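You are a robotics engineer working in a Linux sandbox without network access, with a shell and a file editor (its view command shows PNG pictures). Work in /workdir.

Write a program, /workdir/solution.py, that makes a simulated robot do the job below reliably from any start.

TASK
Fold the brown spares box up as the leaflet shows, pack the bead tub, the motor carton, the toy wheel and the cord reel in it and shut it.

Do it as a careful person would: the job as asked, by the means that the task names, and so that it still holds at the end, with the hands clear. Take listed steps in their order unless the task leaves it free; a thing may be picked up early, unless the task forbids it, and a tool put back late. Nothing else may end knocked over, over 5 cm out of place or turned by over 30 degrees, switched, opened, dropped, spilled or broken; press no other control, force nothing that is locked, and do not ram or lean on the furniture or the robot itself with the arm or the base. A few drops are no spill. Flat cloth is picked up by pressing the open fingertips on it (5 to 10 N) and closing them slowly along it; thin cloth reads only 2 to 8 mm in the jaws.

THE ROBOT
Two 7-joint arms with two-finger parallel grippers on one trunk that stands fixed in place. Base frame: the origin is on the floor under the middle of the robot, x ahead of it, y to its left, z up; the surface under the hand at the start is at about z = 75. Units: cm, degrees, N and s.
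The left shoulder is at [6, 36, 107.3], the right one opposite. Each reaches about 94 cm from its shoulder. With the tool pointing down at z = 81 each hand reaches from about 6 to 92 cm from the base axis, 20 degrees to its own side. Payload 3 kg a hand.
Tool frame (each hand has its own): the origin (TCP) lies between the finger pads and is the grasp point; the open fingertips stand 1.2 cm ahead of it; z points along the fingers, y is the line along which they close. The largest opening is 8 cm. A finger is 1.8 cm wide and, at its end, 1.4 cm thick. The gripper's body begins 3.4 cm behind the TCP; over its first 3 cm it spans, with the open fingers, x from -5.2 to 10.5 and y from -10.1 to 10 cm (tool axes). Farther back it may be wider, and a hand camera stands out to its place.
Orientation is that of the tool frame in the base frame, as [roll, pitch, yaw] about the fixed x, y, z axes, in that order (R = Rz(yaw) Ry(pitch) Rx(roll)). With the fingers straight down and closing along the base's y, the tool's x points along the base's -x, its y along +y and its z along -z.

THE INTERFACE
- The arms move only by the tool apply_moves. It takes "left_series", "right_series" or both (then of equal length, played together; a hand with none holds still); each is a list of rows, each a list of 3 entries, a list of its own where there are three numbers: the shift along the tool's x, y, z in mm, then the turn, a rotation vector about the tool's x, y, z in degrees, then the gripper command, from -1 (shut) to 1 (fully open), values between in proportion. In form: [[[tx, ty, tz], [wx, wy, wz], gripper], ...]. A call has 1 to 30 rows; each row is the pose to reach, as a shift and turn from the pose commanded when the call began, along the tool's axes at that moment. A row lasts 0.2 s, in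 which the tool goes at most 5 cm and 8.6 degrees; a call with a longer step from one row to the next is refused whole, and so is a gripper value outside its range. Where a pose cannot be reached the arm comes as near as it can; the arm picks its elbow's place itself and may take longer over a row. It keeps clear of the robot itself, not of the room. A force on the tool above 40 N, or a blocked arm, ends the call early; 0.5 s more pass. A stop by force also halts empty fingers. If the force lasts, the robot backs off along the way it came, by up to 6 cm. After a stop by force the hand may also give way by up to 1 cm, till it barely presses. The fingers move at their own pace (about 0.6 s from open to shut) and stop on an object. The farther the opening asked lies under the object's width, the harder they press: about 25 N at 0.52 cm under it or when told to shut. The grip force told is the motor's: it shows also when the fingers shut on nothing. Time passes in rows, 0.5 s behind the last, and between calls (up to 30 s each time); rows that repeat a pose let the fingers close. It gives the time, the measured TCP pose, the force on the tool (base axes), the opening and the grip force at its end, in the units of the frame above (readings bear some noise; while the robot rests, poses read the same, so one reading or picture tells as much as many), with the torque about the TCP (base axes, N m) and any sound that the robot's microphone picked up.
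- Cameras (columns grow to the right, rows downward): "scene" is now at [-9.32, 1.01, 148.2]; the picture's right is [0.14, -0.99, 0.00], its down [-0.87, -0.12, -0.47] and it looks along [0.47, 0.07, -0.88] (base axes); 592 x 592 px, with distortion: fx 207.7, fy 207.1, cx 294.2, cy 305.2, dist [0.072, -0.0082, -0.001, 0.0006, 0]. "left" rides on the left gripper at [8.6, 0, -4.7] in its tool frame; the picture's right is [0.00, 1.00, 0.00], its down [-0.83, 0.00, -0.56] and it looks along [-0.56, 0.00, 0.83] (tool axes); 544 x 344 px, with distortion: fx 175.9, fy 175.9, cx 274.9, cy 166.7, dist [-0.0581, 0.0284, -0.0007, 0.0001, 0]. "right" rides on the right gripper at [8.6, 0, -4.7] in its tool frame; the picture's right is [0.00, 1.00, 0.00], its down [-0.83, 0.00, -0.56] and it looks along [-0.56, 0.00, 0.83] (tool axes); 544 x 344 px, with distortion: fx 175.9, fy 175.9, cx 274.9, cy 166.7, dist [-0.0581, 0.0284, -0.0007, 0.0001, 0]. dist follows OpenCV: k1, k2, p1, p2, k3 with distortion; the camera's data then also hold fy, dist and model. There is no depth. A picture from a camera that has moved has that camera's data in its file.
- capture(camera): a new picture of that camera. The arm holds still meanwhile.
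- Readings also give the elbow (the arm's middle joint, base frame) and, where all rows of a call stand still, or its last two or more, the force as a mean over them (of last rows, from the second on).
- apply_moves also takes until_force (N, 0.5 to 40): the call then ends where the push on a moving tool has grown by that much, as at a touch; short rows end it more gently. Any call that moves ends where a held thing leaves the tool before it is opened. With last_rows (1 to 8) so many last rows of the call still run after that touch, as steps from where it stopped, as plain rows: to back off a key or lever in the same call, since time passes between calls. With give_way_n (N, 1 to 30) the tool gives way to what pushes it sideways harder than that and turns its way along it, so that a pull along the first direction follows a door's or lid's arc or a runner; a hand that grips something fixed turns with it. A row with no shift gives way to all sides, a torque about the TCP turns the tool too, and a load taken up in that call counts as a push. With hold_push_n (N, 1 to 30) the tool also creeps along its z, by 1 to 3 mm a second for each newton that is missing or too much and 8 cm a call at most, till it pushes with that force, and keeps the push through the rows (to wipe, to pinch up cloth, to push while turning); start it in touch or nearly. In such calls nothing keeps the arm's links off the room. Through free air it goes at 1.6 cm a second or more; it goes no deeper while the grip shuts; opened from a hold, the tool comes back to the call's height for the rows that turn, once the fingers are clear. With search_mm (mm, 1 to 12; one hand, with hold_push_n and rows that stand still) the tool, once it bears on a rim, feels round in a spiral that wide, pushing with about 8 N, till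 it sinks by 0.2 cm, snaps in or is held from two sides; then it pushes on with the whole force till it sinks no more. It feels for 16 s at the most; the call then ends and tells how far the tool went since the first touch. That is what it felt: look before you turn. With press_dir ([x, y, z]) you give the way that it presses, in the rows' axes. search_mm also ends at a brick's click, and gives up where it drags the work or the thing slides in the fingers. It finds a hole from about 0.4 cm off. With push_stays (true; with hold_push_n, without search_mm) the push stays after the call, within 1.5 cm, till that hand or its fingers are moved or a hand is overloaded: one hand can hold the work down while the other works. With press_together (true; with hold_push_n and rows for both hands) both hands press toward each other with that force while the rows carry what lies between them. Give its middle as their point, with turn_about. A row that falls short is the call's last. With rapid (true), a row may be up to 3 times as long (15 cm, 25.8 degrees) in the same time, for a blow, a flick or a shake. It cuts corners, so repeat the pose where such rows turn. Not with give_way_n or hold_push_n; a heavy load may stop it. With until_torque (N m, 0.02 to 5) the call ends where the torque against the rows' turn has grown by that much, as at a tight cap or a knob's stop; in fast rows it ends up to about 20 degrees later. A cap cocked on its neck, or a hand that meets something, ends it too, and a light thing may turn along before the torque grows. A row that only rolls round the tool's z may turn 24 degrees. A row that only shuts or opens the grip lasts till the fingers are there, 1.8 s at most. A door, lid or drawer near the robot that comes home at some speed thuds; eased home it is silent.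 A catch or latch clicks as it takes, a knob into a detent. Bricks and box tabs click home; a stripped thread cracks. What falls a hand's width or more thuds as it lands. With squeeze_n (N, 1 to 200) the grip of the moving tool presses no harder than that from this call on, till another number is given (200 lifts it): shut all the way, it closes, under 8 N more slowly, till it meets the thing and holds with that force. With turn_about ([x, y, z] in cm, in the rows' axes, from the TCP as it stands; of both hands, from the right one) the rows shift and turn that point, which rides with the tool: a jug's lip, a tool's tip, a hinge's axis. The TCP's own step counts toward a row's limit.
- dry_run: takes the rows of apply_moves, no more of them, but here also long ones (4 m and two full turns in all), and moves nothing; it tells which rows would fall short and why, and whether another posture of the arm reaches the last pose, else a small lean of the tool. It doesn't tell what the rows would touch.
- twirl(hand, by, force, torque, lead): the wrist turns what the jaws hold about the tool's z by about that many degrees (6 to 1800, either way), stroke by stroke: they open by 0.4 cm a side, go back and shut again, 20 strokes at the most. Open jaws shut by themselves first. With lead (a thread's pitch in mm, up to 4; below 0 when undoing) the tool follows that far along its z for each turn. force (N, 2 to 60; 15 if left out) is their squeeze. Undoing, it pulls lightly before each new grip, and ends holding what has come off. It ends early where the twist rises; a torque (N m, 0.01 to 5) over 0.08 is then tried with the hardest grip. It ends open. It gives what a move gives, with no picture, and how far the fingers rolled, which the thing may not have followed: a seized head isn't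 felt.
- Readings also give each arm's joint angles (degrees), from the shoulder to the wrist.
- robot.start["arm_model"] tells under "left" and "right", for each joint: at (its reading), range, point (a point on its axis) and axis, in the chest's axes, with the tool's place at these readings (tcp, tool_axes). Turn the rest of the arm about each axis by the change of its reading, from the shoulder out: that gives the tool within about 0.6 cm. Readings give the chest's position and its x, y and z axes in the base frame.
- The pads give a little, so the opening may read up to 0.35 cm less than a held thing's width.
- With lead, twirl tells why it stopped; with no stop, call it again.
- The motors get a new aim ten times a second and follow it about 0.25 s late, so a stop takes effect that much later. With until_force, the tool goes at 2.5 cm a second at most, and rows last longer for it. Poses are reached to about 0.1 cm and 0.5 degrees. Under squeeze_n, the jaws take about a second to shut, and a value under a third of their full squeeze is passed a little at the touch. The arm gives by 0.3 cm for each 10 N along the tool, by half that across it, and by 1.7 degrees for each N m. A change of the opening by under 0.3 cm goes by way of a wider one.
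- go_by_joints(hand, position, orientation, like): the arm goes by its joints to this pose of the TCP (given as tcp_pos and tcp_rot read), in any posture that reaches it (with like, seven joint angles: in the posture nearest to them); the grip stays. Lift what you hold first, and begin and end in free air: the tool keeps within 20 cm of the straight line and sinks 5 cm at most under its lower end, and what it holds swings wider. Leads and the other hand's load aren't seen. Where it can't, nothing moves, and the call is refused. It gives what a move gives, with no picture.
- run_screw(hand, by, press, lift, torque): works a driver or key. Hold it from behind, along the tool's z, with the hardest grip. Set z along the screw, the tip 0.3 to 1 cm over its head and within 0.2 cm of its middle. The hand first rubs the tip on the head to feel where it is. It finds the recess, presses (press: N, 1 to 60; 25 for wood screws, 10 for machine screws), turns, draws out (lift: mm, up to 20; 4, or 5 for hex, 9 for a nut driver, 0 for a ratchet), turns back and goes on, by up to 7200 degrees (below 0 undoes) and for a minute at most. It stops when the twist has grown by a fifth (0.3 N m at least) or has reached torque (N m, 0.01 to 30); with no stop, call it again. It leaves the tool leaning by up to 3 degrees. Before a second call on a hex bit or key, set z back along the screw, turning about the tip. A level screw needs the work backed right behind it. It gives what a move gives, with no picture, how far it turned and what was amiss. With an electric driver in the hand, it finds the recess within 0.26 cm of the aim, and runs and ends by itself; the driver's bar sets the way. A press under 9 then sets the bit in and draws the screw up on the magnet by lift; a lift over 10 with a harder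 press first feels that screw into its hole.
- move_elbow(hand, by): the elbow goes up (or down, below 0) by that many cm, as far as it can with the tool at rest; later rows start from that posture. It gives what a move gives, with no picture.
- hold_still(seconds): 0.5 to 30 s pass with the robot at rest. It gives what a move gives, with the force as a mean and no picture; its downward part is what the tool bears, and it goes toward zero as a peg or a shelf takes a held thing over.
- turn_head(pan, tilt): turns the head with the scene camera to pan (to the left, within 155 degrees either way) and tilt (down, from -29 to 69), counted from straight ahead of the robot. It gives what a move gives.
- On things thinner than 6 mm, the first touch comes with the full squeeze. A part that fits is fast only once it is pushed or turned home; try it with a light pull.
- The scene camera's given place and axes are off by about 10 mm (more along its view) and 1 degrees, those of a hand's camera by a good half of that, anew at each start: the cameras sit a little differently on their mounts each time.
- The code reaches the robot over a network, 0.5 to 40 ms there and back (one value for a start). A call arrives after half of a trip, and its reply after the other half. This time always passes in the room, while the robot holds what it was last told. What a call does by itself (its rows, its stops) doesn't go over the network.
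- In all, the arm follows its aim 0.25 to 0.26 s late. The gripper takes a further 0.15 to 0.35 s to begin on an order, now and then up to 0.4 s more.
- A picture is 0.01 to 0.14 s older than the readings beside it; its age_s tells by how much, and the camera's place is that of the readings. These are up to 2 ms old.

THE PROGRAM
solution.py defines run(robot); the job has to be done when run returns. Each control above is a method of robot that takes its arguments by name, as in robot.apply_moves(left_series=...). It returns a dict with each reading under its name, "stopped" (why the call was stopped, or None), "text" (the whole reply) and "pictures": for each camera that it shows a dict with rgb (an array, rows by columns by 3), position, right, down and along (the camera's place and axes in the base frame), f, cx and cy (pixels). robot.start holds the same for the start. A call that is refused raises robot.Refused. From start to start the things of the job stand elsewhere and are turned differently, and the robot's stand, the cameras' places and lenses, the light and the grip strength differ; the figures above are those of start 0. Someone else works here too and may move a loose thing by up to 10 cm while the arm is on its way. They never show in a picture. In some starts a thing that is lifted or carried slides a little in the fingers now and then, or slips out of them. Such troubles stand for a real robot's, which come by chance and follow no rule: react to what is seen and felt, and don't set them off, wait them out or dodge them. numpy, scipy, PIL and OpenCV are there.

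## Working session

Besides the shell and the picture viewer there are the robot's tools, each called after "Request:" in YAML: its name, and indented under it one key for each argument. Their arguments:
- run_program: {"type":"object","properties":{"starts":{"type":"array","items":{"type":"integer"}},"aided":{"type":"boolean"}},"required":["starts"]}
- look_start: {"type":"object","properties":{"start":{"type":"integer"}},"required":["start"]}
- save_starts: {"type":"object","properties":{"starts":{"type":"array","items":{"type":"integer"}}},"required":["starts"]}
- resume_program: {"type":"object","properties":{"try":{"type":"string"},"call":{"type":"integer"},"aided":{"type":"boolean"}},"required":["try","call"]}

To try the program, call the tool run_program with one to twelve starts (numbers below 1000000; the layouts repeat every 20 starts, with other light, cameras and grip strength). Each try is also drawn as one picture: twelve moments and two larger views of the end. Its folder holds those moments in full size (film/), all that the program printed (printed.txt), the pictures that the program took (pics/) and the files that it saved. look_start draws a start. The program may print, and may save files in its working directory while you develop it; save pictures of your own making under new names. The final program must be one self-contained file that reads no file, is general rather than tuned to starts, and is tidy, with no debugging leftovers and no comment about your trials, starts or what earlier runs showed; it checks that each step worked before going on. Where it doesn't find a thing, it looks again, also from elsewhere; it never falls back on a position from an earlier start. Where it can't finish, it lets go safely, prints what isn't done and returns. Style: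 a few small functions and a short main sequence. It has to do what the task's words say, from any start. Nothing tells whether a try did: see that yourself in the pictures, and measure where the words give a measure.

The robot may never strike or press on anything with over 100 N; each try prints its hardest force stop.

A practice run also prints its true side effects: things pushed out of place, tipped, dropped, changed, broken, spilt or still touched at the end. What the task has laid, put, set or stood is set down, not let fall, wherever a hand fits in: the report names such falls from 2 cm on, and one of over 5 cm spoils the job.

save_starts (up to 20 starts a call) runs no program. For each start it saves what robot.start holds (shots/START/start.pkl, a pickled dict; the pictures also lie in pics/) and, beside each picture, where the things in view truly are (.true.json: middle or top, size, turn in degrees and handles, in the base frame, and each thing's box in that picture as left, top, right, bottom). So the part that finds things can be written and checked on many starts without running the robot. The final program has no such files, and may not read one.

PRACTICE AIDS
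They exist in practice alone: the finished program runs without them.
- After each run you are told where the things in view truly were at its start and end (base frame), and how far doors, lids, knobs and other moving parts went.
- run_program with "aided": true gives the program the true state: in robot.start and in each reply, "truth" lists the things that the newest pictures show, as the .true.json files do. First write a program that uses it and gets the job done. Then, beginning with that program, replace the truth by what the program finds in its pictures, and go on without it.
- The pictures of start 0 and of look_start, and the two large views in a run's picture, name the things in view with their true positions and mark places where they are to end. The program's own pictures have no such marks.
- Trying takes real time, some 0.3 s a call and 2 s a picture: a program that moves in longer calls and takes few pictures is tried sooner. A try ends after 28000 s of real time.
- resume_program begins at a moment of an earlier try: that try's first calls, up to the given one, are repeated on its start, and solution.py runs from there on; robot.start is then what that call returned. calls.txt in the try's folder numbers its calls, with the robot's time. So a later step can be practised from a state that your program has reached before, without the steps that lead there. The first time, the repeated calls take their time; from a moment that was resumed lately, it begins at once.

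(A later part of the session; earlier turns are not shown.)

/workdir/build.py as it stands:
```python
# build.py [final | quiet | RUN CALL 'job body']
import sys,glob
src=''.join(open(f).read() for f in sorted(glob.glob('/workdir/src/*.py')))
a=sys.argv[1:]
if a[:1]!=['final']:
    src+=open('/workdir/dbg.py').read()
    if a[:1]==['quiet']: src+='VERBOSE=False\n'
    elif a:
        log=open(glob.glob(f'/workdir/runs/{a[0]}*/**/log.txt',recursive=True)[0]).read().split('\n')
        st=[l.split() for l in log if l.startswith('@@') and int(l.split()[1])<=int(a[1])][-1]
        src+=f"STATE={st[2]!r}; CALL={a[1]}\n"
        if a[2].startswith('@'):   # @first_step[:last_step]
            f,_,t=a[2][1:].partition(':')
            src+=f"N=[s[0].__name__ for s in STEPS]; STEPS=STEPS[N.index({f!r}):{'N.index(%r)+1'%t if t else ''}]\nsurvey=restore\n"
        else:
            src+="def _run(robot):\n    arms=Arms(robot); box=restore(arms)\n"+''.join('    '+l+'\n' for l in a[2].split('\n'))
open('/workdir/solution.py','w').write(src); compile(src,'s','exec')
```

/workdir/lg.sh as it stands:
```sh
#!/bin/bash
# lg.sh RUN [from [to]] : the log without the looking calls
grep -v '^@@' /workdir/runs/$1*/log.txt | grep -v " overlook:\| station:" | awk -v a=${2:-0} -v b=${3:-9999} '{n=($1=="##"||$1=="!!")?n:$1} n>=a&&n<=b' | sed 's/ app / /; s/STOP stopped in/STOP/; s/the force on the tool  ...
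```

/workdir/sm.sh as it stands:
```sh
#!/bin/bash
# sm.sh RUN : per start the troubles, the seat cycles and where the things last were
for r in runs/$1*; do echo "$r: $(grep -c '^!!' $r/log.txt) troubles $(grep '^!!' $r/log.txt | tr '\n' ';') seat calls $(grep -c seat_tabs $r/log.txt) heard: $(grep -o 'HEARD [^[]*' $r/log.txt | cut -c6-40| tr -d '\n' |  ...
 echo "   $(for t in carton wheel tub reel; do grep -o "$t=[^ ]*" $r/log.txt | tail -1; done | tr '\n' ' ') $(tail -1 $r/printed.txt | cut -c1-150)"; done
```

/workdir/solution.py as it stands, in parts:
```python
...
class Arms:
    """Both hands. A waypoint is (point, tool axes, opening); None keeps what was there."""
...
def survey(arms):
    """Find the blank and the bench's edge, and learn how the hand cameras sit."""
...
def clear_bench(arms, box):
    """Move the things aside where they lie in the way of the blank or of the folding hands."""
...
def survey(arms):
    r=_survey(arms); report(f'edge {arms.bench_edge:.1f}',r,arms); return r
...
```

Request:
run_program:
  starts: [256,233,236,200,202,229]
  aided: true

```text
start 256: the program ran to its end; ended at 857 s after 505 calls; force stops 0; side effects: none; picture: runs/106_start256/film.png
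truly, at the start (base frame, cm): brown spares box middle [63.5, 2.2, 75.1], turned 167.0 degrees; bead tub middle [49.9, 24.6, 76.3], turned -30.0 degrees; brown spares box inside top [63.4, 2.0, 75.3], turned 167.0 degrees; motor carton middle [78.3, 31.5, 76.3], turned 30.0 degrees; toy wheel middle [70.5, -42.5, 76.0], turned -92.0 degrees; cord reel middle [60.6, -36.2, 76.3], turned -94.0 degrees; brown spares box right front ear middle [54.8, 15.1, 75.1], turned to -0.0 degrees (shut 90.0, open 0.0); brown spares box inner wall middle [67.1, 18.5, 75.1], turned to -0.0 degrees (shut 90.0, open 0.0); brown spares box wall top middle [66.5, 15.7, 75.1], turned to -0.0 degrees (shut 90.0, open 0.0); brown spares box right lid wing middle [48.8, -16.5, 75.1], turned to 0.0 degrees (shut 90.0, open 0.0); brown spares box front wall middle [65.8, 12.7, 75.1], turned to -0.0 degrees (shut 90.0, open 0.0); brown spares box lid flap middle [56.7, -28.1, 75.1], turned to 0.0 degrees (shut 90.0, open 0.0); brown spares box right side middle [52.4, 4.6, 75.1], turned to -0.0 degrees (shut 90.0, open 0.0); brown spares box lid middle [58.9, -18.4, 75.1], turned to 0.0 degrees (shut 90.0, open 0.0); brown spares box right back ear middle [50.1, -5.9, 75.1], turned to 0.0 degrees (shut 90.0, open 0.0); brown spares box back wall middle [61.1, -8.4, 75.1], turned to -0.0 degrees (shut 90.0, open 0.0)
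truly, at the end (base frame, cm): brown spares box middle [60.3, -0.1, 75.1], turned 180.0 degrees; brown spares box wall top middle [60.3, 7.7, 80.5], turned to 78.0 degrees (shut 90.0, open 0.0); brown spares box inner wall middle [60.3, 7.4, 78.0], turned to 101.1 degrees (shut 90.0, open 0.0); brown spares box lid flap middle [60.3, 6.9, 78.1], turned to 86.8 degrees (shut 90.0, open 0.0); brown spares box front wall middle [60.3, 8.1, 77.8], turned to 89.6 degrees (shut 90.0, open 0.0); brown spares box right front ear middle [54.6, 7.7, 77.8], turned to 89.6 degrees (shut 90.0, open 0.0); brown spares box lid middle [60.3, -0.8, 80.4], turned to 93.0 degrees (shut 90.0, open 0.0); brown spares box right lid wing middle [52.4, -0.5, 78.3], turned to 98.5 degrees (shut 90.0, open 0.0); brown spares box right side middle [51.6, -0.1, 77.8], turned to 89.8 degrees (shut 90.0, open 0.0); brown spares box back wall middle [60.3, -8.4, 77.8], turned to 87.7 degrees (shut 90.0, open 0.0); brown spares box left side middle [69.0, -0.1, 77.8], turned to 89.4 degrees (shut 90.0, open 0.0); brown spares box right back ear middle [54.5, -7.9, 77.8], turned to 89.5 degrees (shut 90.0, open 0.0)
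truly, parts that move: brown spares box right front ear turns from 90 (shut) to 0 (open) degrees: -0 at the start, -22 to 149.9 on the way, 89.6 at the end; brown spares box inner wall turns from 90 (shut) to 0 (open) degrees: -0 at the start, -0.3 to 123.3 on the way, 101.1 at the end; brown spares box wall top turns from 90 (shut) to 0 (open) degrees: -0 at the start, -0.2 to 79.6 on the way, 78 at the end; brown spares box right lid wing turns from 90 (shut) to 0 (open) degrees: 0 at the start, 0 to 172 on the way, 98.5 at the end; brown spares box front wall turns from 90 (shut) to 0 (open) degrees: -0 at the start, -0.7 to 90.5 on the way, 89.6 at the end; brown spares box lid flap turns from 90 (shut) to 0 (open) degrees: 0 at the start, 0 to 107 on the way, 86.8 at the end; brown spares box right side turns from 90 (shut) to 0 (open) degrees: -0 at the start, -0 to 144.1 on the way, 89.8 at the end; brown spares box lid turns from 90 (shut) to 0 (open) degrees: 0 at the start, -1.1 to 93 on the way, 93 at the end

start 233: the program ran to its end; ended at 858 s after 500 calls; force stops 0; side effects: none; picture: runs/106_start233/film.png
truly, at the start (base frame, cm): brown spares box middle [64.6, 3.9, 75.1], turned -164.0 degrees; bead tub middle [60.3, 41.7, 76.3], turned 115.0 degrees; brown spares box inside top [64.7, 3.7, 75.3], turned -164.0 degrees; motor carton middle [68.7, 37.8, 76.3], turned 131.0 degrees; toy wheel middle [70.2, -40.2, 76.0], turned 99.0 degrees; cord reel middle [52.7, -32.7, 76.3], turned 135.0 degrees; brown spares box inner wall middle [60.1, 20.0, 75.1], turned to -0.0 degrees (shut 90.0, open 0.0); brown spares box right front ear middle [50.8, 11.2, 75.1], turned to -0.0 degrees (shut 90.0, open 0.0); brown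 spares box wall top middle [60.9, 17.2, 75.1], turned to -0.0 degrees (shut 90.0, open 0.0); brown spares box front wall middle [61.7, 14.3, 75.1], turned to -0.0 degrees (shut 90.0, open 0.0); brown spares box right lid wing middle [60.5, -19.5, 75.1], turned to 0.0 degrees (shut 90.0, open 0.0); brown spares box right back ear middle [56.6, -9.5, 75.1], turned to 0.0 degrees (shut 90.0, open 0.0); brown spares box right side middle [53.7, 0.9, 75.1], turned to -0.0 degrees (shut 90.0, open 0.0); brown spares box lid middle [70.3, -16.5, 75.1], turned to 0.0 degrees (shut 90.0, open 0.0); brown spares box left front ear middle [72.6, 17.3, 75.1], turned to -0.0 degrees (shut 90.0, open 0.0); brown spares box back wall middle [67.5, -6.6, 75.1], turned to -0.0 degrees (shut 90.0, open 0.0)
truly, at the end (base frame, cm): brown spares box middle [60.1, -0.3, 75.1], turned 180.0 degrees; brown spares box wall top middle [60.1, 7.5, 80.5], turned to 77.1 degrees (shut 90.0, open 0.0); brown spares box lid flap middle [60.1, 6.7, 78.2], turned to 87.1 degrees (shut 90.0, open 0.0); brown spares box inner wall middle [60.1, 7.2, 78.0], turned to 102.0 degrees (shut 90.0, open 0.0); brown spares box front wall middle [60.1, 7.9, 77.8], turned to 89.6 degrees (shut 90.0, open 0.0); brown spares box right front ear middle [54.3, 7.5, 77.8], turned to 89.6 degrees (shut 90.0, open 0.0); brown spares box lid middle [60.1, -1.0, 80.4], turned to 92.6 degrees (shut 90.0, open 0.0); brown spares box right lid wing middle [52.2, -0.7, 78.4], turned to 98.6 degrees (shut 90.0, open 0.0); brown spares box right side middle [51.4, -0.3, 77.8], turned to 89.5 degrees (shut 90.0, open 0.0); brown spares box back wall middle [60.1, -8.6, 77.8], turned to 87.7 degrees (shut 90.0, open 0.0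); brown spares box left side middle [68.8, -0.3, 77.8], turned to 89.3 degrees (shut 90.0, open 0.0); brown spares box right back ear middle [54.3, -8.1, 77.8], turned to 89.5 degrees (shut 90.0, open 0.0)
truly, parts that move: brown spares box inner wall turns from 90 (shut) to 0 (open) degrees: -0 at the start, -0 to 123.4 on the way, 102 at the end; brown spares box right front ear turns from 90 (shut) to 0 (open) degrees: -0 at the start, -22.4 to 150.8 on the way, 89.6 at the end; brown spares box wall top turns from 90 (shut) to 0 (open) degrees: -0 at the start, -0.1 to 79.5 on the way, 77.1 at the end; brown spares box front wall turns from 90 (shut) to 0 (open) degrees: -0 at the start, -1.4 to 90.6 on the way, 89.6 at the end; brown spares box right lid wing turns from 90 (shut) to 0 (open) degrees: 0 at the start, 0 to 172 on the way, 98.6 at the end; brown spares box right back ear turns from 90 (shut) to 0 (open) degrees: 0 at the start, -22.4 to 149.8 on the way, 89.5 at the end; brown spares box right side turns from 90 (shut) to 0 (open) degrees: -0 at the start, -0 to 144.2 on the way, 89.5 at the end; brown spares box lid turns from 90 (shut) to 0 (open) degrees: 0 at the start, -1.1 to 92.6 on the way, 92.6 at the end

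start 236: the program ran to its end; ended at 885 s after 523 calls; force stops 0; side effects: none; picture: runs/106_start236/film.png
truly, at the start (base frame, cm): brown spares box middle [63.5, 2.2, 75.1], turned 167.0 degrees; bead tub middle [49.9, 24.6, 76.3], turned -30.0 degrees; brown spares box inside top [63.4, 2.0, 75.3], turned 167.0 degrees; motor carton middle [78.3, 31.5, 76.3], turned 30.0 degrees; toy wheel middle [70.5, -42.5, 76.0], turned -92.0 degrees; cord reel middle [60.6, -36.2, 76.3], turned -94.0 degrees; brown spares box right front ear middle [54.8, 15.1, 75.1], turned to -0.0 degrees (shut 90.0, open 0.0); brown spares box wall top middle [66.5, 15.7, 75.1], turned to -0.0 degrees (shut 90.0, open 0.0); brown spares box inner wall middle [67.1, 18.5, 75.1], turned to -0.0 degrees (shut 90.0, open 0.0); brown spares box front wall middle [65.8, 12.7, 75.1], turned to -0.0 degrees (shut 90.0, open 0.0); brown spares box lid flap middle [56.7, -28.1, 75.1], turned to 0.0 degrees (shut 90.0, open 0.0); brown spares box right side middle [52.4, 4.6, 75.1], turned to -0.0 degrees (shut 90.0, open 0.0); brown spares box lid middle [58.9, -18.4, 75.1], turned to 0.0 degrees (shut 90.0, open 0.0); brown spares box right lid wing middle [48.8, -16.5, 75.1], turned to 0.0 degrees (shut 90.0, open 0.0); brown spares box left front ear middle [76.8, 10.2, 75.1], turned to -0.0 degrees (shut 90.0, open 0.0); brown spares box left lid wing middle [68.8, -21.0, 75.1], turned to 0.0 degrees (shut 90.0, open 0.0)
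truly, at the end (base frame, cm): brown spares box middle [60.1, -0.2, 75.1], turned 180.0 degrees; brown spares box wall top middle [60.2, 7.6, 80.5], turned to 77.6 degrees (shut 90.0, open 0.0); brown spares box inner wall middle [60.2, 7.2, 78.0], turned to 101.4 degrees (shut 90.0, open 0.0); brown spares box lid flap middle [60.2, 6.8, 78.1], turned to 86.8 degrees (shut 90.0, open 0.0); brown spares box front wall middle [60.2, 7.9, 77.8], turned to 89.6 degrees (shut 90.0, open 0.0); brown spares box right front ear middle [54.4, 7.6, 77.8], turned to 89.6 degrees (shut 90.0, open 0.0); brown spares box lid middle [60.1, -0.9, 80.4], turned to 93.0 degrees (shut 90.0, open 0.0); brown spares box right lid wing middle [52.2, -0.6, 78.3], turned to 98.3 degrees (shut 90.0, open 0.0); brown spares box right side middle [51.5, -0.2, 77.8], turned to 89.4 degrees (shut 90.0, open 0.0); brown spares box left lid wing middle [68.0, -0.7, 78.3], turned to 98.8 degrees (shut 90.0, open 0.0); brown spares box back wall middle [60.1, -8.5, 77.8], turned to 87.7 degrees (shut 90.0, open 0.0); brown spares box left side middle [68.8, -0.3, 77.8], turned to 89.4 degrees (shut 90.0, open 0.0); brown spares box right back ear middle [54.4, -8.0, 77.8], turned to 89.5 degrees (shut 90.0, open 0.0)
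truly, parts that move: brown spares box right front ear turns from 90 (shut) to 0 (open) degrees: -0 at the start, -17.2 to 150.5 on the way, 89.6 at the end; brown spares box wall top turns from 90 (shut) to 0 (open) degrees: -0 at the start, -0.2 to 79.7 on the way, 77.6 at the end; brown spares box inner wall turns from 90 (shut) to 0 (open) degrees: -0 at the start, -0 to 124.3 on the way, 101.4 at the end; brown spares box front wall turns from 90 (shut) to 0 (open) degrees: -0 at the start, -0.8 to 90.5 on the way, 89.6 at the end; brown spares box lid flap turns from 90 (shut) to 0 (open) degrees: 0 at the start, 0 to 108.9 on the way, 86.8 at the end; brown spares box right side turns from 90 (shut) to 0 (open) degrees: -0 at the start, -0.5 to 142.3 on the way, 89.4 at the end; brown spares box lid turns from 90 (shut) to 0 (open) degrees: 0 at the start, -1.2 to 93 on the way, 93 at the end; brown spares box right lid wing turns from 90 (shut) to 0 (open) degrees: 0 at the start, 0 to 172 on the way, 98.3 at the end

start 200: the program ran to its end; ended at 833 s after 485 calls; force stops 0; side effects: none; picture: runs/106_start200/film.png
truly, at the start (base frame, cm): brown spares box middle [47.1, 7.1, 75.1], turned -147.0 degrees; bead tub middle [51.7, 43.5, 76.3], turned 126.0 degrees; brown spares box inside top [47.2, 6.9, 75.3], turned -147.0 degrees; motor carton middle [50.9, 32.9, 76.3], turned -175.0 degrees; toy wheel middle [58.0, -34.1, 76.0], turned 43.0 degrees; cord reel middle [36.0, -24.1, 76.3], turned 169.0 degrees; brown spares box lid flap middle [63.9, -19.0, 75.1], turned to 0.0 degrees (shut 90.0, open 0.0); leaflet middle [84.8, -2.7, 88.3], turned -92.0 degrees; brown spares box lid middle [58.5, -10.7, 75.1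], turned to 0.0 degrees (shut 90.0, open 0.0); brown spares box left lid wing middle [67.3, -5.4, 75.1], turned to 0.0 degrees (shut 90.0, open 0.0); brown spares box left front ear middle [50.8, 22.3, 75.1], turned to -0.0 degrees (shut 90.0, open 0.0); brown spares box right lid wing middle [50.1, -16.5, 75.1], turned to 0.0 degrees (shut 90.0, open 0.0); brown spares box inner wall middle [38.0, 21.2, 75.1], turned to -0.0 degrees (shut 90.0, open 0.0); brown spares box wall top middle [39.6, 18.7, 75.1], turned to -0.0 degrees (shut 90.0, open 0.0); brown spares box front wall middle [41.2, 16.2, 75.1], turned to -0.0 degrees (shut 90.0, open 0.0); brown spares box back wall middle [53.0, -2.0, 75.1], turned to -0.0 degrees (shut 90.0, open 0.0)
truly, at the end (base frame, cm): brown spares box middle [45.4, -0.4, 75.1], turned 180.0 degrees; brown spares box wall top middle [45.4, 7.5, 80.5], turned to 77.6 degrees (shut 90.0, open 0.0); brown spares box inner wall middle [45.4, 7.1, 78.0], turned to 101.5 degrees (shut 90.0, open 0.0); brown spares box lid flap middle [45.4, 6.7, 78.1], turned to 86.8 degrees (shut 90.0, open 0.0); brown spares box front wall middle [45.4, 7.8, 77.8], turned to 89.6 degrees (shut 90.0, open 0.0); brown spares box right front ear middle [39.7, 7.5, 77.8], turned to 89.6 degrees (shut 90.0, open 0.0); brown spares box lid middle [45.4, -1.1, 80.3], turned to 93.0 degrees (shut 90.0, open 0.0); brown spares box right lid wing middle [37.5, -0.7, 78.3], turned to 98.6 degrees (shut 90.0, open 0.0); brown spares box right side middle [36.7, -0.3, 77.8], turned to 89.6 degrees (shut 90.0, open 0.0); brown spares box back wall middle [45.4, -8.6, 77.8], turned to 87.7 degrees (shut 90.0, open 0.0); brown spares box left side middle [54.1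, -0.4, 77.8], turned to 89.4 degrees (shut 90.0, open 0.0); brown spares box right back ear middle [39.7, -8.2, 77.8], turned to 89.5 degrees (shut 90.0, open 0.0)
truly, parts that move: brown spares box lid flap turns from 90 (shut) to 0 (open) degrees: 0 at the start, 0 to 109.5 on the way, 86.8 at the end; brown spares box lid turns from 90 (shut) to 0 (open) degrees: 0 at the start, -1.2 to 93 on the way, 93 at the end; brown spares box left lid wing turns from 90 (shut) to 0 (open) degrees: 0 at the start, 0 to 172 on the way, 98.3 at the end; brown spares box left front ear turns from 90 (shut) to 0 (open) degrees: -0 at the start, -10 to 148.9 on the way, 89.6 at the end; brown spares box right lid wing turns from 90 (shut) to 0 (open) degrees: 0 at the start, 0 to 172 on the way, 98.6 at the end; brown spares box inner wall turns from 90 (shut) to 0 (open) degrees: -0 at the start, -0 to 124.1 on the way, 101.5 at the end; brown spares box wall top turns from 90 (shut) to 0 (open) degrees: -0 at the start, -0.2 to 79.5 on the way, 77.6 at the end; brown spares box front wall turns from 90 (shut) to 0 (open) degrees: -0 at the start, -1.5 to 90.5 on the way, 89.6 at the end

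start 202: the program ran to its end; ended at 841 s after 488 calls; force stops 0; side effects: none; picture: runs/106_start202/film.png
truly, at the start (base frame, cm): brown spares box middle [46.9, 4.8, 75.1], turned -170.0 degrees; bead tub middle [47.3, 42.4, 76.3], turned 158.0 degrees; brown spares box inside top [47.0, 4.7, 75.3], turned -170.0 degrees; motor carton middle [33.0, 35.8, 76.3], turned 28.0 degrees; toy wheel middle [36.8, -35.5, 76.0], turned -29.0 degrees; cord reel middle [55.2, -36.4, 76.3], turned -41.0 degrees; brown spares box wall top middle [44.6, 18.5, 75.1], turned to -0.0 degrees (shut 90.0, open 0.0); brown spares box inner wall middle [44.1, 21.4, 75.1], turned to -0.0 degrees (shut 90.0, open 0.0); brown spares box front wall middle [45.1, 15.5, 75.1], turned to -0.0 degrees (shut 90.0, open 0.0); brown spares box left front ear middle [56.2, 17.4, 75.1], turned to -0.0 degrees (shut 90.0, open 0.0); brown spares box left side middle [58.1, 6.8, 75.1], turned to -0.0 degrees (shut 90.0, open 0.0); brown spares box right front ear middle [34.0, 13.5, 75.1], turned to -0.0 degrees (shut 90.0, open 0.0); leaflet middle [74.2, 9.6, 88.3], turned -92.0 degrees; brown spares box right side middle [35.8, 2.9, 75.1], turned to -0.0 degrees (shut 90.0, open 0.0); brown spares box lid middle [50.5, -16.0, 75.1], turned to 0.0 degrees (shut 90.0, open 0.0); brown spares box lid flap middle [52.2, -25.7, 75.1], turned to 0.0 degrees (shut 90.0, open 0.0)
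truly, at the end (base frame, cm): brown spares box middle [40.2, 0.2, 75.1], turned -180.0 degrees; brown spares box wall top middle [40.2, 8.0, 80.5], turned to 78.8 degrees (shut 90.0, open 0.0); brown spares box inner wall middle [40.2, 7.7, 78.0], turned to 100.3 degrees (shut 90.0, open 0.0); brown spares box front wall middle [40.2, 8.4, 77.8], turned to 89.6 degrees (shut 90.0, open 0.0); brown spares box lid flap middle [40.2, 7.2, 78.0], turned to 86.7 degrees (shut 90.0, open 0.0); brown spares box right front ear middle [34.4, 8.0, 77.8], turned to 89.6 degrees (shut 90.0, open 0.0); brown spares box lid middle [40.2, -0.5, 80.3], turned to 93.1 degrees (shut 90.0, open 0.0); brown spares box right lid wing middle [32.3, -0.2, 78.3], turned to 98.6 degrees (shut 90.0, open 0.0); brown spares box right side middle [31.5, 0.2, 77.8], turned to 89.8 degrees (shut 90.0, open 0.0); brown spares box back wall middle [40.2, -8.1, 77.8], turned to 87.7 degrees (shut 90.0, open 0.0); brown spares box left side middle [48.9, 0.2, 77.8], turned to 89.4 degrees (shut 90.0, open 0.0); brown spares box right back ear middle [34.5, -7.7, 77.8], turned to 89.5 degrees (shut 90.0, open 0.0); leaflet middle [74.2, 9.6, 88.3], turned -92.0 degrees
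truly, parts that move: brown spares box wall top turns from 90 (shut) to 0 (open) degrees: -0 at the start, -0.2 to 80.9 on the way, 78.8 at the end; brown spares box inner wall turns from 90 (shut) to 0 (open) degrees: -0 at the start, -0 to 124.6 on the way, 100.3 at the end; brown spares box front wall turns from 90 (shut) to 0 (open) degrees: -0 at the start, -0.9 to 90.5 on the way, 89.6 at the end; brown spares box left front ear turns from 90 (shut) to 0 (open) degrees: -0 at the start, -13.3 to 149.9 on the way, 89.6 at the end; brown spares box left side turns from 90 (shut) to 0 (open) degrees: -0 at the start, -0 to 142.5 on the way, 89.4 at the end; brown spares box right front ear turns from 90 (shut) to 0 (open) degrees: -0 at the start, -27 to 149.2 on the way, 89.6 at the end; brown spares box right side turns from 90 (shut) to 0 (open) degrees: -0 at the start, -0 to 145.9 on the way, 89.8 at the end; brown spares box lid turns from 90 (shut) to 0 (open) degrees: 0 at the start, -1.2 to 93.1 on the way, 93.1 at the end

start 229: the program ran to its end; ended at 834 s after 468 calls; force stops 0; side effects: none; picture: runs/106_start229/film.png
truly, at the start (base frame, cm): brown spares box middle [54.7, -4.1, 75.1], turned -19.0 degrees; bead tub middle [78.2, 32.5, 76.3], turned -49.0 degrees; brown spares box inside top [54.8, -3.9, 75.3], turned -19.0 degrees; motor carton middle [58.6, 34.1, 76.3], turned -40.0 degrees; toy wheel middle [63.2, -55.3, 76.0], turned 178.0 degrees; cord reel middle [53.5, -43.9, 76.3], turned 148.0 degrees; brown spares box left lid wing middle [52.0, 19.5, 75.1], turned to 0.0 degrees (shut 90.0, open 0.0); brown spares box left back ear middle [47.5, 9.7, 75.1], turned to 0.0 degrees (shut 90.0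, open 0.0); brown spares box lid middle [61.5, 15.9, 75.1], turned to 0.0 degrees (shut 90.0, open 0.0); brown spares box back wall middle [58.2, 6.2, 75.1], turned to -0.0 degrees (shut 90.0, open 0.0); brown spares box lid flap middle [64.7, 25.2, 75.1], turned to 0.0 degrees (shut 90.0, open 0.0); brown spares box left side middle [44.0, -0.5, 75.1], turned to -0.0 degrees (shut 90.0, open 0.0); brown spares box right front ear middle [62.0, -17.9, 75.1], turned to -0.0 degrees (shut 90.0, open 0.0); brown spares box right lid wing middle [71.3, 12.9, 75.1], turned to 0.0 degrees (shut 90.0, open 0.0); brown spares box inner wall middle [49.3, -20.0, 75.1], turned to -0.0 degrees (shut 90.0, open 0.0); brown spares box right back ear middle [68.9, 2.4, 75.1], turned to 0.0 degrees (shut 90.0, open 0.0)
truly, at the end (base frame, cm): brown spares box middle [55.3, 0.0, 75.1], turned 0.0 degrees; brown spares box wall top middle [55.3, -7.9, 80.5], turned to 78.5 degrees (shut 90.0, open 0.0); brown spares box lid flap middle [55.3, -7.0, 78.1], turned to 87.0 degrees (shut 90.0, open 0.0); brown spares box inner wall middle [55.3, -7.5, 78.0], turned to 100.6 degrees (shut 90.0, open 0.0); brown spares box front wall middle [55.3, -8.2, 77.8], turned to 89.6 degrees (shut 90.0, open 0.0); brown spares box left front ear middle [49.6, -7.9, 77.8], turned to 89.6 degrees (shut 90.0, open 0.0); brown spares box lid middle [55.3, 0.7, 80.4], turned to 92.8 degrees (shut 90.0, open 0.0); brown spares box left lid wing middle [47.4, 0.4, 78.4], turned to 98.8 degrees (shut 90.0, open 0.0); brown spares box left side middle [46.6, 0.0, 77.8], turned to 89.3 degrees (shut 90.0, open 0.0); brown spares box back wall middle [55.3, 8.3, 77.8], turned to 87.7 degrees (shut 90.0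, open 0.0); brown spares box right side middle [64.0, 0.0, 77.8], turned to 89.3 degrees (shut 90.0, open 0.0); brown spares box left back ear middle [49.5, 7.8, 77.8], turned to 89.5 degrees (shut 90.0, open 0.0); leaflet middle [88.2, -20.0, 88.3], turned -91.0 degrees
truly, parts that move: brown spares box left lid wing turns from 90 (shut) to 0 (open) degrees: 0 at the start, 0 to 172 on the way, 98.8 at the end; brown spares box left back ear turns from 90 (shut) to 0 (open) degrees: 0 at the start, -21.2 to 152 on the way, 89.5 at the end; brown spares box lid turns from 90 (shut) to 0 (open) degrees: 0 at the start, -1.1 to 92.8 on the way, 92.8 at the end; brown spares box back wall turns from 90 (shut) to 0 (open) degrees: -0 at the start, -0.6 to 90.5 on the way, 87.7 at the end; brown spares box lid flap turns from 90 (shut) to 0 (open) degrees: 0 at the start, 0 to 107.8 on the way, 87 at the end; brown spares box left side turns from 90 (shut) to 0 (open) degrees: -0 at the start, -0 to 143.8 on the way, 89.3 at the end; brown spares box right front ear turns from 90 (shut) to 0 (open) degrees: -0 at the start, -9.9 to 149.7 on the way, 89.6 at the end; brown spares box right lid wing turns from 90 (shut) to 0 (open) degrees: 0 at the start, 0 to 172 on the way, 98.7 at the end
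```

```bash
cd /workdir; ./sm.sh 106; W=170 ./lg.sh 106_start256 60 100 | grep -v "spot \(toy\|cord\|bead\)"; echo; for r in runs/106*; do echo $r; grep -v '^@@\|^##' $r/log.txt | python3 -c "
import sys,re,collections
m=collections.defaultdict(int)
for l in sys.stdin:
    f=[int(x) for x in re.findall(r'\]f(\d+)w',l)]
    if f: k=l.split()[1]; m[k]=max(m[k],max(f))
print(' '.join(f'{k}={v}' for k,v in m.items() if v>=24))"; done
```

```text
runs/106_start200: 0 troubles  seat calls 7 heard:  click, click 
   carton=[41.6,2.6,76.6],0 wheel=[48.5,3.0,76.3],0 tub=[42.3,-3.0,76.6],0 reel=[48.9,-3.2,76.6],0  
runs/106_start202: 0 troubles  seat calls 8 heard:  click, click 
   carton=[36.5,3.2,76.6],0 wheel=[43.2,3.3,76.3],0 tub=[36.7,-2.9,76.6],0 reel=[43.6,-2.9,76.6],0  
runs/106_start229: 0 troubles  seat calls 9 heard:  click, click 
   carton=[51.1,-3.1,76.6],0 wheel=[58.4,-3.6,76.3],0 tub=[52.3,2.7,76.6],0 reel=[58.4,2.7,76.6],0  
runs/106_start233: 0 troubles  seat calls 9 heard:  click, click 
   carton=[56.0,2.9,76.6],0 wheel=[63.2,3.5,76.3],0 tub=[57.0,-2.9,76.6],0 reel=[63.5,-3.0,76.6],0  
runs/106_start236: 0 troubles  seat calls 15 heard:  click, click 
   carton=[55.8,3.3,76.6],0 wheel=[63.3,3.2,76.3],0 tub=[57.1,-3.1,76.6],0 reel=[63.5,-2.7,76.6],0  
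runs/106_start256: 0 troubles  seat calls 8 heard:  click, click 
   carton=[56.4,3.2,76.6],0 wheel=[63.6,3.3,76.3],0 tub=[57.7,-3.0,76.6],0 reel=[63.8,-2.9,76.6],0  
62 hover:1036 L[ 18.7 -18.4 37. ]f1w8.00 [15,-19,0,132,0,67,16]
63 hover:1037 L[-12.3 -32.4 16. ]f1w8.00 LEAF=[100.7,-1.6] LFE=-0 [6,49,-4,68,3,61,2]
64 hover:1038 cap 
## spot motor carton [78.3 31.3 29.7] err [ 0.05 -0.21 -0.26]
65 hover:1042 L[ -8.3 -31.8 6.6]f1w6.20 [12,49,-9,85,7,44,31]
66 hover:1043 cap 
## there motor carton 0.64
67 pick_up:1056 L[ -8.2 -31.9 2. ]f1w6.20 [11,54,-9,83,8,40,30]
68 pick_up:1057 L[ -8.2 -31.9 2. ]f0w3.96 carton=[78.4,31.3,76.3],0 [11,54,-9,83,8,40,30]
69 set_down:1081 L[ 5.6 -46.9 3.8]f0w3.96 carton=[68.2,49.0,78.1],0 [-2,39,-9,110,9,29,12]
70 set_down:1083 L[ 5.6 -46.9 2. ]f1w3.96 carton=[68.2,49.0,76.3],0 STOP row 6 (left hand): touch
71 release:1067 L[ 5.6 -46.9 2. ]f1w4.76 [-3,41,-9,109,10,27,12]
72 release:1068 L[ 5.6 -46.9 1.9]f1w4.76 [-3,41,-8,109,10,27,12]
73 release:1069 L[ 5.6 -46.9 5.6]f1w4.76 [-2,37,-10,110,9,30,13]
74 release:1070 cap 
## cling motor carton -0.08
75 set_down:1085 L[ 5.7 -46.9 10.1]f1w4.76 [-1,31,-11,111,8,35,13]
78 unwind:463 go_ L[ 18.7 -18.3 37. ]f1w8.00 [18,-19,-2,132,0,68,16]
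79 unwind:463 go_ R[ 8.2 28.5 37. ]f1w7.99 [16,-19,0,132,0,68,16]
## spot motor carton [67.5 48. 29.1] err [-0.66 -0.96 -0.95]
82 hover:1036 L[ 18.7 -18.3 37. ]f1w8.00 [18,-19,-2,132,0,68,16]
83 hover:1037 L[ 12.1 -20. 16. ]f0w8.00 [16,8,-3,134,1,37,13]
84 hover:1038 cap 
85 hover:1042 L[ 18.1 -18.8 6.5]f2w6.80 [17,15,-2,146,2,19,14]
86 hover:1043 cap 
## there bead tub 1.00
87 pick_up:1056 L[ 18.1 -18.9 2. ]f1w6.80 [16,23,-1,144,2,13,13]
88 pick_up:1057 L[ 18.1 -18.9 2. ]f0w4.38 tub=[49.9,24.4,76.3],0 [16,23,-1,144,2,13,13]
89 set_down:1081 L[ 21.4 -43.5 3.8]f1w4.38 tub=[52.1,49.1,78.1],0 [-12,22,-3,140,4,18,-19]
90 set_down:1083 L[ 21.3 -43.4 2. ]f1w4.38 tub=[52.1,49.0,76.3],0 STOP row 6 (left hand): touch
91 release:1067 L[ 21.3 -43.4 2. ]f1w5.26 [-12,25,-3,139,4,16,-19]
92 release:1068 L[ 21.3 -43.4 2. ]f1w5.26 [-12,25,-3,139,4,16,-19]
93 release:1069 L[ 21.4 -43.4 5.4]f1w5.26 [-12,19,-4,141,4,20,-18]
94 release:1070 cap 
## cling bead tub -0.06
95 set_down:1085 L[ 21.3 -43.5 9.9]f1w5.26 [-11,12,-4,141,2,26,-17]
98 unwind:463 go_ L[ 18.7 -18.3 37. ]f1w7.94 [16,-19,0,132,0,67,16]
99 unwind:463 go_ R[ 8.2 28.5 37. ]f1w7.99 [16,-19,0,132,0,68,16]
## spot motor carton [67.6 48. 28.3] err [-0.64 -0.97 -1.7 ]

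runs/106_start200
seat_tabs:779=29
runs/106_start202
seat_tabs:779=31
runs/106_start229
seat_tabs:779=33
runs/106_start233
seat_tabs:779=31
runs/106_start236
seat_tabs:779=29
runs/106_start256
roll_front:806=26 seat_tabs:779=28
```

```bash
cd /workdir && python3 - <<'EOF'
# where did the 40 N stops happen? compare the call sequences around extra looks
import glob,re
for r in ('105_start233','100_start236','100_start200','100_start202'):
    L=[l.split() for l in open(f'runs/{r}/calls.txt')]
    s=''.join({'apply_moves':'a','go_by_joints':'J','capture':'c','hold_still':'H'}[l[-1]] for l in L)
    print(r,len(s)); print(' '.join(re.sub(r'a+',lambda m:str(len(m[0])),p) or '-' for p in s.split('JJcc')))
for r in ('106_start233','106_start200'):
    L=[l.split() for l in open(f'runs/{r}/calls.txt')]
    s=''.join({'apply_moves':'a','go_by_joints':'J','capture':'c','hold_still':'H'}[l[-1]] for l in L)
    print(r,len(s)); print(' '.join(re.sub(r'a+',lambda m:str(len(m[0])),p) or '-' for p in s.split('JJcc')))
EOF
```

```text
105_start233 527
2 2 1cc2 2c1c7c3 2c1c7c3 2c1c7c3 2c1c7c3 2 14 14 9 7H3 4H10 4H6 7H7H5 7H7H5 12 6H18 8H6 14 1J6 1JJ9H7H7 2 2 2c1c7c3 2 2c1c7c3 2 2c1c7c3 2 2c1c7c3 2 1J6 1JJ11 -
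100_start236 567
2 2 1cc2 2c1c4 2c1c7c3 2c1c7c3 2c1c7c3 2 14 14 9 7H3 4H10 4H6 7H7H5 7H7H5 12 6H25 9H6 2 7 2 8H6 14 1J6 1JJ9H6H5 2 2 2c1c7c3 2 2c1c7c3 2 2c1c7c3 2 2c1c7c3 2 1J6 1JJ11 -
100_start200 505
2 2 1cc2 2c1c7c3 2c1c7c3 2c1c7c3 2c1c7c3 2 14 9 7H3 9 2 4H6 7H7H5 7H7H5 12 6H16 8H6 14 1J6 1JJ9H7H5 2 2 2c1c7c3 2 2c1c7c3 2 2c1c7c3 2 2c1c7c3 2 1J6 1JJ11 -
100_start202 526
2 2 1cc2 2c1c7c3 2c1c7c3 2c1c2 2c1c7c3 2c1c7c3 2 14 9 7H3 9 2 4H6 7H7H5 7H7H5 12 6H26 8H6 14 1J6 1JJ9H7H5 2 2 2c1c7c3 2 2c1c7c3 2 2c1c7c3 2 2c1c7c3 2 1J6 1JJ11 -
106_start233 500
2 2 1cc2 2c1c7c3 2c1c7c3 2c1c7c3 2c1c2 2c1c7c3 2 14 9 7H3 4H6 7H7H5 7H7H5 12 6H18 8H6 14 1J6 1JJ9H7H6 2 2 2c1c7c3 2 2c1c7c3 2 2c1c7c3 2 2c1c7c3 2 1J6 1JJ11 -
106_start200 485
2 2 1cc2 2c1c7c3 2c1c7c3 2c1c7c3 2c1c7c3 2 14 9 7H3 4H6 7H7H5 7H7H5 12 6H16 8H6 14 1J6 1JJ9H6H5 2 2 2c1c7c3 2 2c1c7c3 2 2c1c7c3 2 2c1c7c3 2 1J6 1JJ11 -
```

```bash
cd /workdir && grep -n hold_still runs/105_start233/calls.txt | head -3; grep -n hold_still runs/100_start200/calls.txt | head -2; sed -n 152,166p runs/100_start200/calls.txt | tr '\n' ';'; echo; sed -n 194,206p runs/105_start233/calls.txt | tr '\n' ';'; echo; W=200 ./lg.sh 106_start200 150 175 | grep far_side;  W=200 ./lg.sh 106_start233 160 200 | grep far_side; W=200 ./lg.sh 106_start236 160 220 | grep far_side
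python3 build.py && cat >> solution.py <<'EOF'
def _run(robot):
    if robot.start['t']>100:
        print(robot.start['text'][:1500]); return
    arms=Arms(robot); box=survey(arms); clear_bench(arms,box)
EOF
```

```text
164:164 238.2 s hold_still
176:176 282.7 s hold_still
195:195 330.7 s hold_still
146:146 211.0 s hold_still
177:177 278.2 s hold_still
152 227.5 s capture;153 227.5 s capture;154 232.5 s apply_moves;155 233.7 s apply_moves;156 234.5 s apply_moves;157 236.2 s apply_moves;158 236.9 s apply_moves;159 238.5 s apply_moves;160 239.8 s apply_moves;161 240.6 s apply_moves;162 242.2 s apply_moves;163 243.2 s go_by_joints;164 245.6 s go_by_joints;165 245.6 s capture;166 245.7 s capture;
194 315.2 s apply_moves;195 330.7 s hold_still;196 334.3 s apply_moves;197 335.6 s apply_moves;198 337.5 s apply_moves;199 339.0 s apply_moves;200 340.9 s apply_moves;201 343.2 s apply_moves;202 344.9 s go_by_joints;203 346.5 s go_by_joints;204 346.6 s capture;205 346.6 s capture;206 350.9 s apply_moves;
## STEP raise_far_side from 153
154 raise_far_side:671 L[-15.9 0.1 2.4]f1w8.01 R[10.2 3. 2.3]f1w8.00 box=[41.9,5.9,75.1],-178,0 [17,40,13,108,-4,42,32] [86,27,-32,142,-58,4,115]
155 raise_far_side:673 L[-15.9 0. 1.4]f1w8.01 R[10.3 3. 1.5]f0w8.00 [17,41,12,108,-5,41,32] [89,30,-34,142,-55,2,114]
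156 raise_far_side:674 L[-7.3 -0.1 4.5]f5w8.01 LS=125 RBE=-6 RS=90 box=[41.4,6.0,75.3],-178,1 [18,28,15,126,-2,35,36]
157 raise_far_side:675 L[-6.6 -0. 3.8]f9w8.01 LBE=-4 LFE=-4 LS=139 box=[41.4,6.0,75.1],-178,0 [18,28,15,127,-3,33,36]
158 raise_far_side:676 hol LBE=-10 LFE=-10 LS=141 
159 raise_far_side:677 L[-11.4 -0. 4.9]f1w8.01 LBE=-1 LFE=-1 LS=84 RBE=-9 RS=87 box=[41.7,5.9,75.2],-178,0 [17,32,14,118,-3,39,34]
160 raise_far_side:678 L[-12.4 -4. 16.9]f1w8.01 box=[41.7,5.9,75.1],-178,0 [12,16,15,121,1,52,28]
161 raise_far_side:679 R[3.2 2.8 1.8]f1w8.00 box=[48.9,6.1,75.1],-178,0 [78,32,-30,137,-44,2,96]
162 raise_far_side:680 R[6.1 2.8 1.8]f1w8.00 [85,31,-33,140,-45,1,101]
## STEP raise_far_side from 164
165 raise_far_side:671 L[-15.7 -0.2 2.3]f1w7.99 R[10.1 2.7 2.5]f1w7.98 box=[56.4,5.9,75.1],-179,0 [9,63,23,67,-18,63,32] [43,32,-2,126,-64,14,102]
166 raise_far_side:673 L[-15.8 0. 1.4]f1w7.99 R[10. 2.7 1.7]f1w7.98 [9,64,22,66,-18,63,32] [43,33,-2,125,-65,13,103]
167 raise_far_side:674 L[-7.3 -0.1 4.6]f3w7.99 LS=124 RBE=-8 RS=98 box=[56.0,5.9,75.1],-179,0 [4,47,26,94,-19,52,38]
168 raise_far_side:675 L[-6.4 -0. 4. ]f11w7.99 LBE=-6 LFE=-5 LS=140 [4,47,26,96,-19,51,38]
169 raise_far_side:676 hol LBE=-14 LFE=-13 LS=143 
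170 raise_far_side:677 L[-11.6 -0. 4.8]f0w7.99 LBE=-1 LFE=-1 LS=85 RS=86 box=[56.3,5.9,75.1],-179,0 [6,53,25,82,-18,59,35]
171 raise_far_side:678 L[-12.4 -4.2 16.5]f1w7.99 box=[56.3,5.9,75.2],-179,0 [0,41,28,85,-15,68,31]
172 raise_far_side:679 R[3.2 2.9 1.8]f1w7.98 box=[63.2,5.8,75.1],-179,0 [36,38,1,117,-57,15,90]
173 raise_far_side:680 R[6.1 3.1 2. ]f0w7.98 box=[63.3,5.8,75.1],-179,0 [39,35,-1,121,-60,14,96]
## STEP raise_far_side from 182
183 raise_far_side:671 L[-15.8 -0. 2.4]f1w7.99 R[10.2 3. 2.1]f1w8.02 [8,64,24,65,-20,64,32] [43,32,-3,126,-64,13,102]
184 raise_far_side:673 L[-15.7 0. 1.4]f1w7.99 R[10.1 2.9 1.5]f1w8.02 [9,65,23,64,-20,64,32] [44,34,-3,125,-65,13,103]
185 raise_far_side:674 L[-7.3 -0.1 4.6]f4w7.99 LS=127 RBE=-2 RS=88 box=[56.5,5.9,75.3],-179,1 [3,48,27,93,-20,53,38]
186 raise_far_side:675 L[-6.6 -0.1 3.9]f10w7.99 LBE=-4 LFE=-4 LS=139 box=[56.3,5.9,75.1],-179,0 [3,48,27,95,-20,51,39]
187 raise_far_side:676 hol LBE=-10 LFE=-10 LS=141 box=[56.4,5.9,75.1],-179,0 
188 raise_far_side:677 L[-11.5 -0. 4.8]f1w7.99 LBE=-1 LFE=-1 LS=84 RS=85 box=[56.7,5.9,75.1],-179,0 [5,54,26,81,-19,59,35]
189 raise_far_side:678 L[-12.5 -3.9 16.9]f1w7.99 [-1,42,30,84,-16,69,32]
190 raise_far_side:679 R[3. 3. 1.7]f1w8.02 box=[63.8,5.9,75.1],-179,0 [36,38,1,116,-56,15,89]
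191 raise_far_side:680 R[6.2 2.9 1.8]f1w8.02 [40,36,-2,120,-60,14,95]
```

Request:
resume_program:
  try: "105_start256"
  call: 72
  aided: true

```text
start 256: the program ran to its end; ended at 158 s after 61 calls; force stops 0; side effects: none; picture: runs/107_start256/film.png
truly, at the start (base frame, cm): brown spares box middle [63.5, 2.2, 75.1], turned 167.0 degrees; bead tub middle [49.9, 24.6, 76.3], turned -30.0 degrees; brown spares box inside top [63.4, 2.0, 75.3], turned 167.0 degrees; motor carton middle [78.3, 31.5, 76.3], turned 30.0 degrees; toy wheel middle [70.5, -42.5, 76.0], turned -92.0 degrees; cord reel middle [60.6, -36.2, 76.3], turned -94.0 degrees; brown spares box right front ear middle [54.8, 15.1, 75.1], turned to -0.0 degrees (shut 90.0, open 0.0); brown spares box inner wall middle [67.1, 18.5, 75.1], turned to -0.0 degrees (shut 90.0, open 0.0); brown spares box wall top middle [66.5, 15.7, 75.1], turned to -0.0 degrees (shut 90.0, open 0.0); brown spares box right lid wing middle [48.8, -16.5, 75.1], turned to 0.0 degrees (shut 90.0, open 0.0); brown spares box front wall middle [65.8, 12.7, 75.1], turned to -0.0 degrees (shut 90.0, open 0.0); brown spares box lid flap middle [56.7, -28.1, 75.1], turned to 0.0 degrees (shut 90.0, open 0.0); brown spares box right side middle [52.4, 4.6, 75.1], turned to -0.0 degrees (shut 90.0, open 0.0); brown spares box lid middle [58.9, -18.4, 75.1], turned to 0.0 degrees (shut 90.0, open 0.0); brown spares box right back ear middle [50.1, -5.9, 75.1], turned to 0.0 degrees (shut 90.0, open 0.0); brown spares box back wall middle [61.1, -8.4, 75.1], turned to -0.0 degrees (shut 90.0, open 0.0)
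truly, at the end (base frame, cm): brown spares box middle [63.5, 2.2, 75.1], turned 167.0 degrees; bead tub middle [52.3, 49.0, 76.3], turned -29.0 degrees; brown spares box inside top [63.4, 2.0, 75.3], turned 167.0 degrees; motor carton middle [68.8, 49.3, 76.3], turned 30.0 degrees; toy wheel middle [68.1, -49.0, 76.0], turned -93.0 degrees; cord reel middle [58.2, -49.0, 76.3], turned -94.0 degrees; brown spares box right lid wing middle [48.8, -16.5, 75.1], turned to 0.0 degrees (shut 90.0, open 0.0); brown spares box lid flap middle [56.7, -28.1, 75.1], turned to 0.0 degrees (shut 90.0, open 0.0); brown spares box right front ear middle [54.8, 15.1, 75.1], turned to -0.0 degrees (shut 90.0, open 0.0); brown spares box lid middle [58.9, -18.4, 75.1], turned to 0.0 degrees (shut 90.0, open 0.0); brown spares box right back ear middle [50.1, -5.9, 75.1], turned to 0.0 degrees (shut 90.0, open 0.0); brown spares box inner wall middle [67.1, 18.5, 75.1], turned to -0.0 degrees (shut 90.0, open 0.0); brown spares box wall top middle [66.5, 15.7, 75.1], turned to -0.0 degrees (shut 90.0, open 0.0); brown spares box back wall middle [61.1, -8.4, 75.1], turned to -0.0 degrees (shut 90.0, open 0.0); brown spares box right side middle [52.4, 4.6, 75.1], turned to -0.0 degrees (shut 90.0, open 0.0); brown spares box left lid wing middle [68.8, -21.0, 75.1], turned to 0.0 degrees (shut 90.0, open 0.0)
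truly, parts that move: brown spares box right front ear turns from 90 (shut) to 0 (open) degrees: -0 at the start, -0 to -0 on the way, -0 at the end; brown spares box inner wall turns from 90 (shut) to 0 (open) degrees: -0 at the start, -0 to -0 on the way, -0 at the end; brown spares box wall top turns from 90 (shut) to 0 (open) degrees: -0 at the start, -0 to -0 on the way, -0 at the end; brown spares box right lid wing turns from 90 (shut) to 0 (open) degrees: 0 at the start, 0 to 0 on the way, 0 at the end; brown spares box front wall turns from 90 (shut) to 0 (open) degrees: -0 at the start, -0 to -0 on the way, -0 at the end; brown spares box lid flap turns from 90 (shut) to 0 (open) degrees: 0 at the start, 0 to 0 on the way, 0 at the end; brown spares box right side turns from 90 (shut) to 0 (open) degrees: -0 at the start, -0 to -0 on the way, -0 at the end; brown spares box lid turns from 90 (shut) to 0 (open) degrees: 0 at the start, 0 to 0 on the way, 0 at the end
15 edge 45.3 [ 63.4   2.  -12.6] e[-0.1 -0.2  0.4] sh0.95
```

```bash
cd /workdir && W=170 ./lg.sh 107_start256 20 40 | grep -v "spot \(toy\|cord\|bead\)"; sed -n 170,186p runs/105_start233/calls.txt | tr '\n' ';'
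```

```text
22 hover:1036 L[ 18.6 -18.5 37. ]f1w8.00 [15,-19,0,132,0,67,15]
23 hover:1037 L[-17.1 -30.5 16.1]f1w8.00 LEAF=[100.7,-1.6] LFE=-0 LS=-0 [8,51,-3,69,0,44,6]
24 hover:1038 cap 
## spot motor carton [86.9 28.5 29.7] err [-0.38 -0.13 -0.26]
25 hover:1042 L[-17.1 -30.9 6.9]f2w6.20 [15,62,-13,65,1,40,40]
26 hover:1043 cap 
## there motor carton 0.52
27 pick_up:1056 L[-17.1 -31. 2.2]f1w6.20 [15,68,-13,61,1,38,40]
28 pick_up:1057 L[-17. -30.9 2.1]f1w3.94 carton=[87.2,28.7,76.3],0 [15,68,-13,61,1,39,40]
29 set_down:1081 L[ 5.6 -46.9 3.7]f1w3.94 carton=[68.7,49.2,77.9],0 [0,38,-10,118,1,9,21]
30 set_down:1083 L[ 5.5 -47. 2.2]f0w3.94 carton=[68.8,49.3,76.3],0 STOP row 6 (left hand): touch
31 release:1067 L[ 5.5 -47. 2.2]f0w4.74 [-1,40,-10,117,1,8,21]
32 release:1068 L[ 5.4 -47. 2.2]f2w4.74 [-1,40,-10,117,1,8,21]
33 release:1069 L[ 5.4 -46.9 5.7]f1w4.74 [0,35,-11,118,1,11,21]
34 release:1070 cap 
## cling motor carton -0.01
35 set_down:1085 L[ 5.5 -46.7 10. ]f1w4.74 [2,29,-12,120,0,15,21]
38 unwind:463 go_ L[ 18.6 -18.4 37. ]f1w8.01 [16,-19,0,132,0,67,16]
39 unwind:463 go_ R[ 8.1 28.4 37. ]f1w8.00 [15,-19,0,132,0,67,16]
## spot motor carton [68. 48.3 29.7] err [-0.79 -0.96 -0.26]
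170 254.1 s capture;171 254.2 s capture;172 258.8 s apply_moves;173 259.7 s apply_moves;174 264.4 s apply_moves;175 267.2 s apply_moves;176 282.7 s hold_still;177 286.3 s apply_moves;178 287.6 s apply_moves;179 289.1 s apply_moves;180 289.8 s apply_moves;181 291.5 s apply_moves;182 292.3 s apply_moves;183 294.0 s apply_moves;184 295.4 s apply_moves;185 296.1 s apply_moves;186 298.4 s apply_moves;
```

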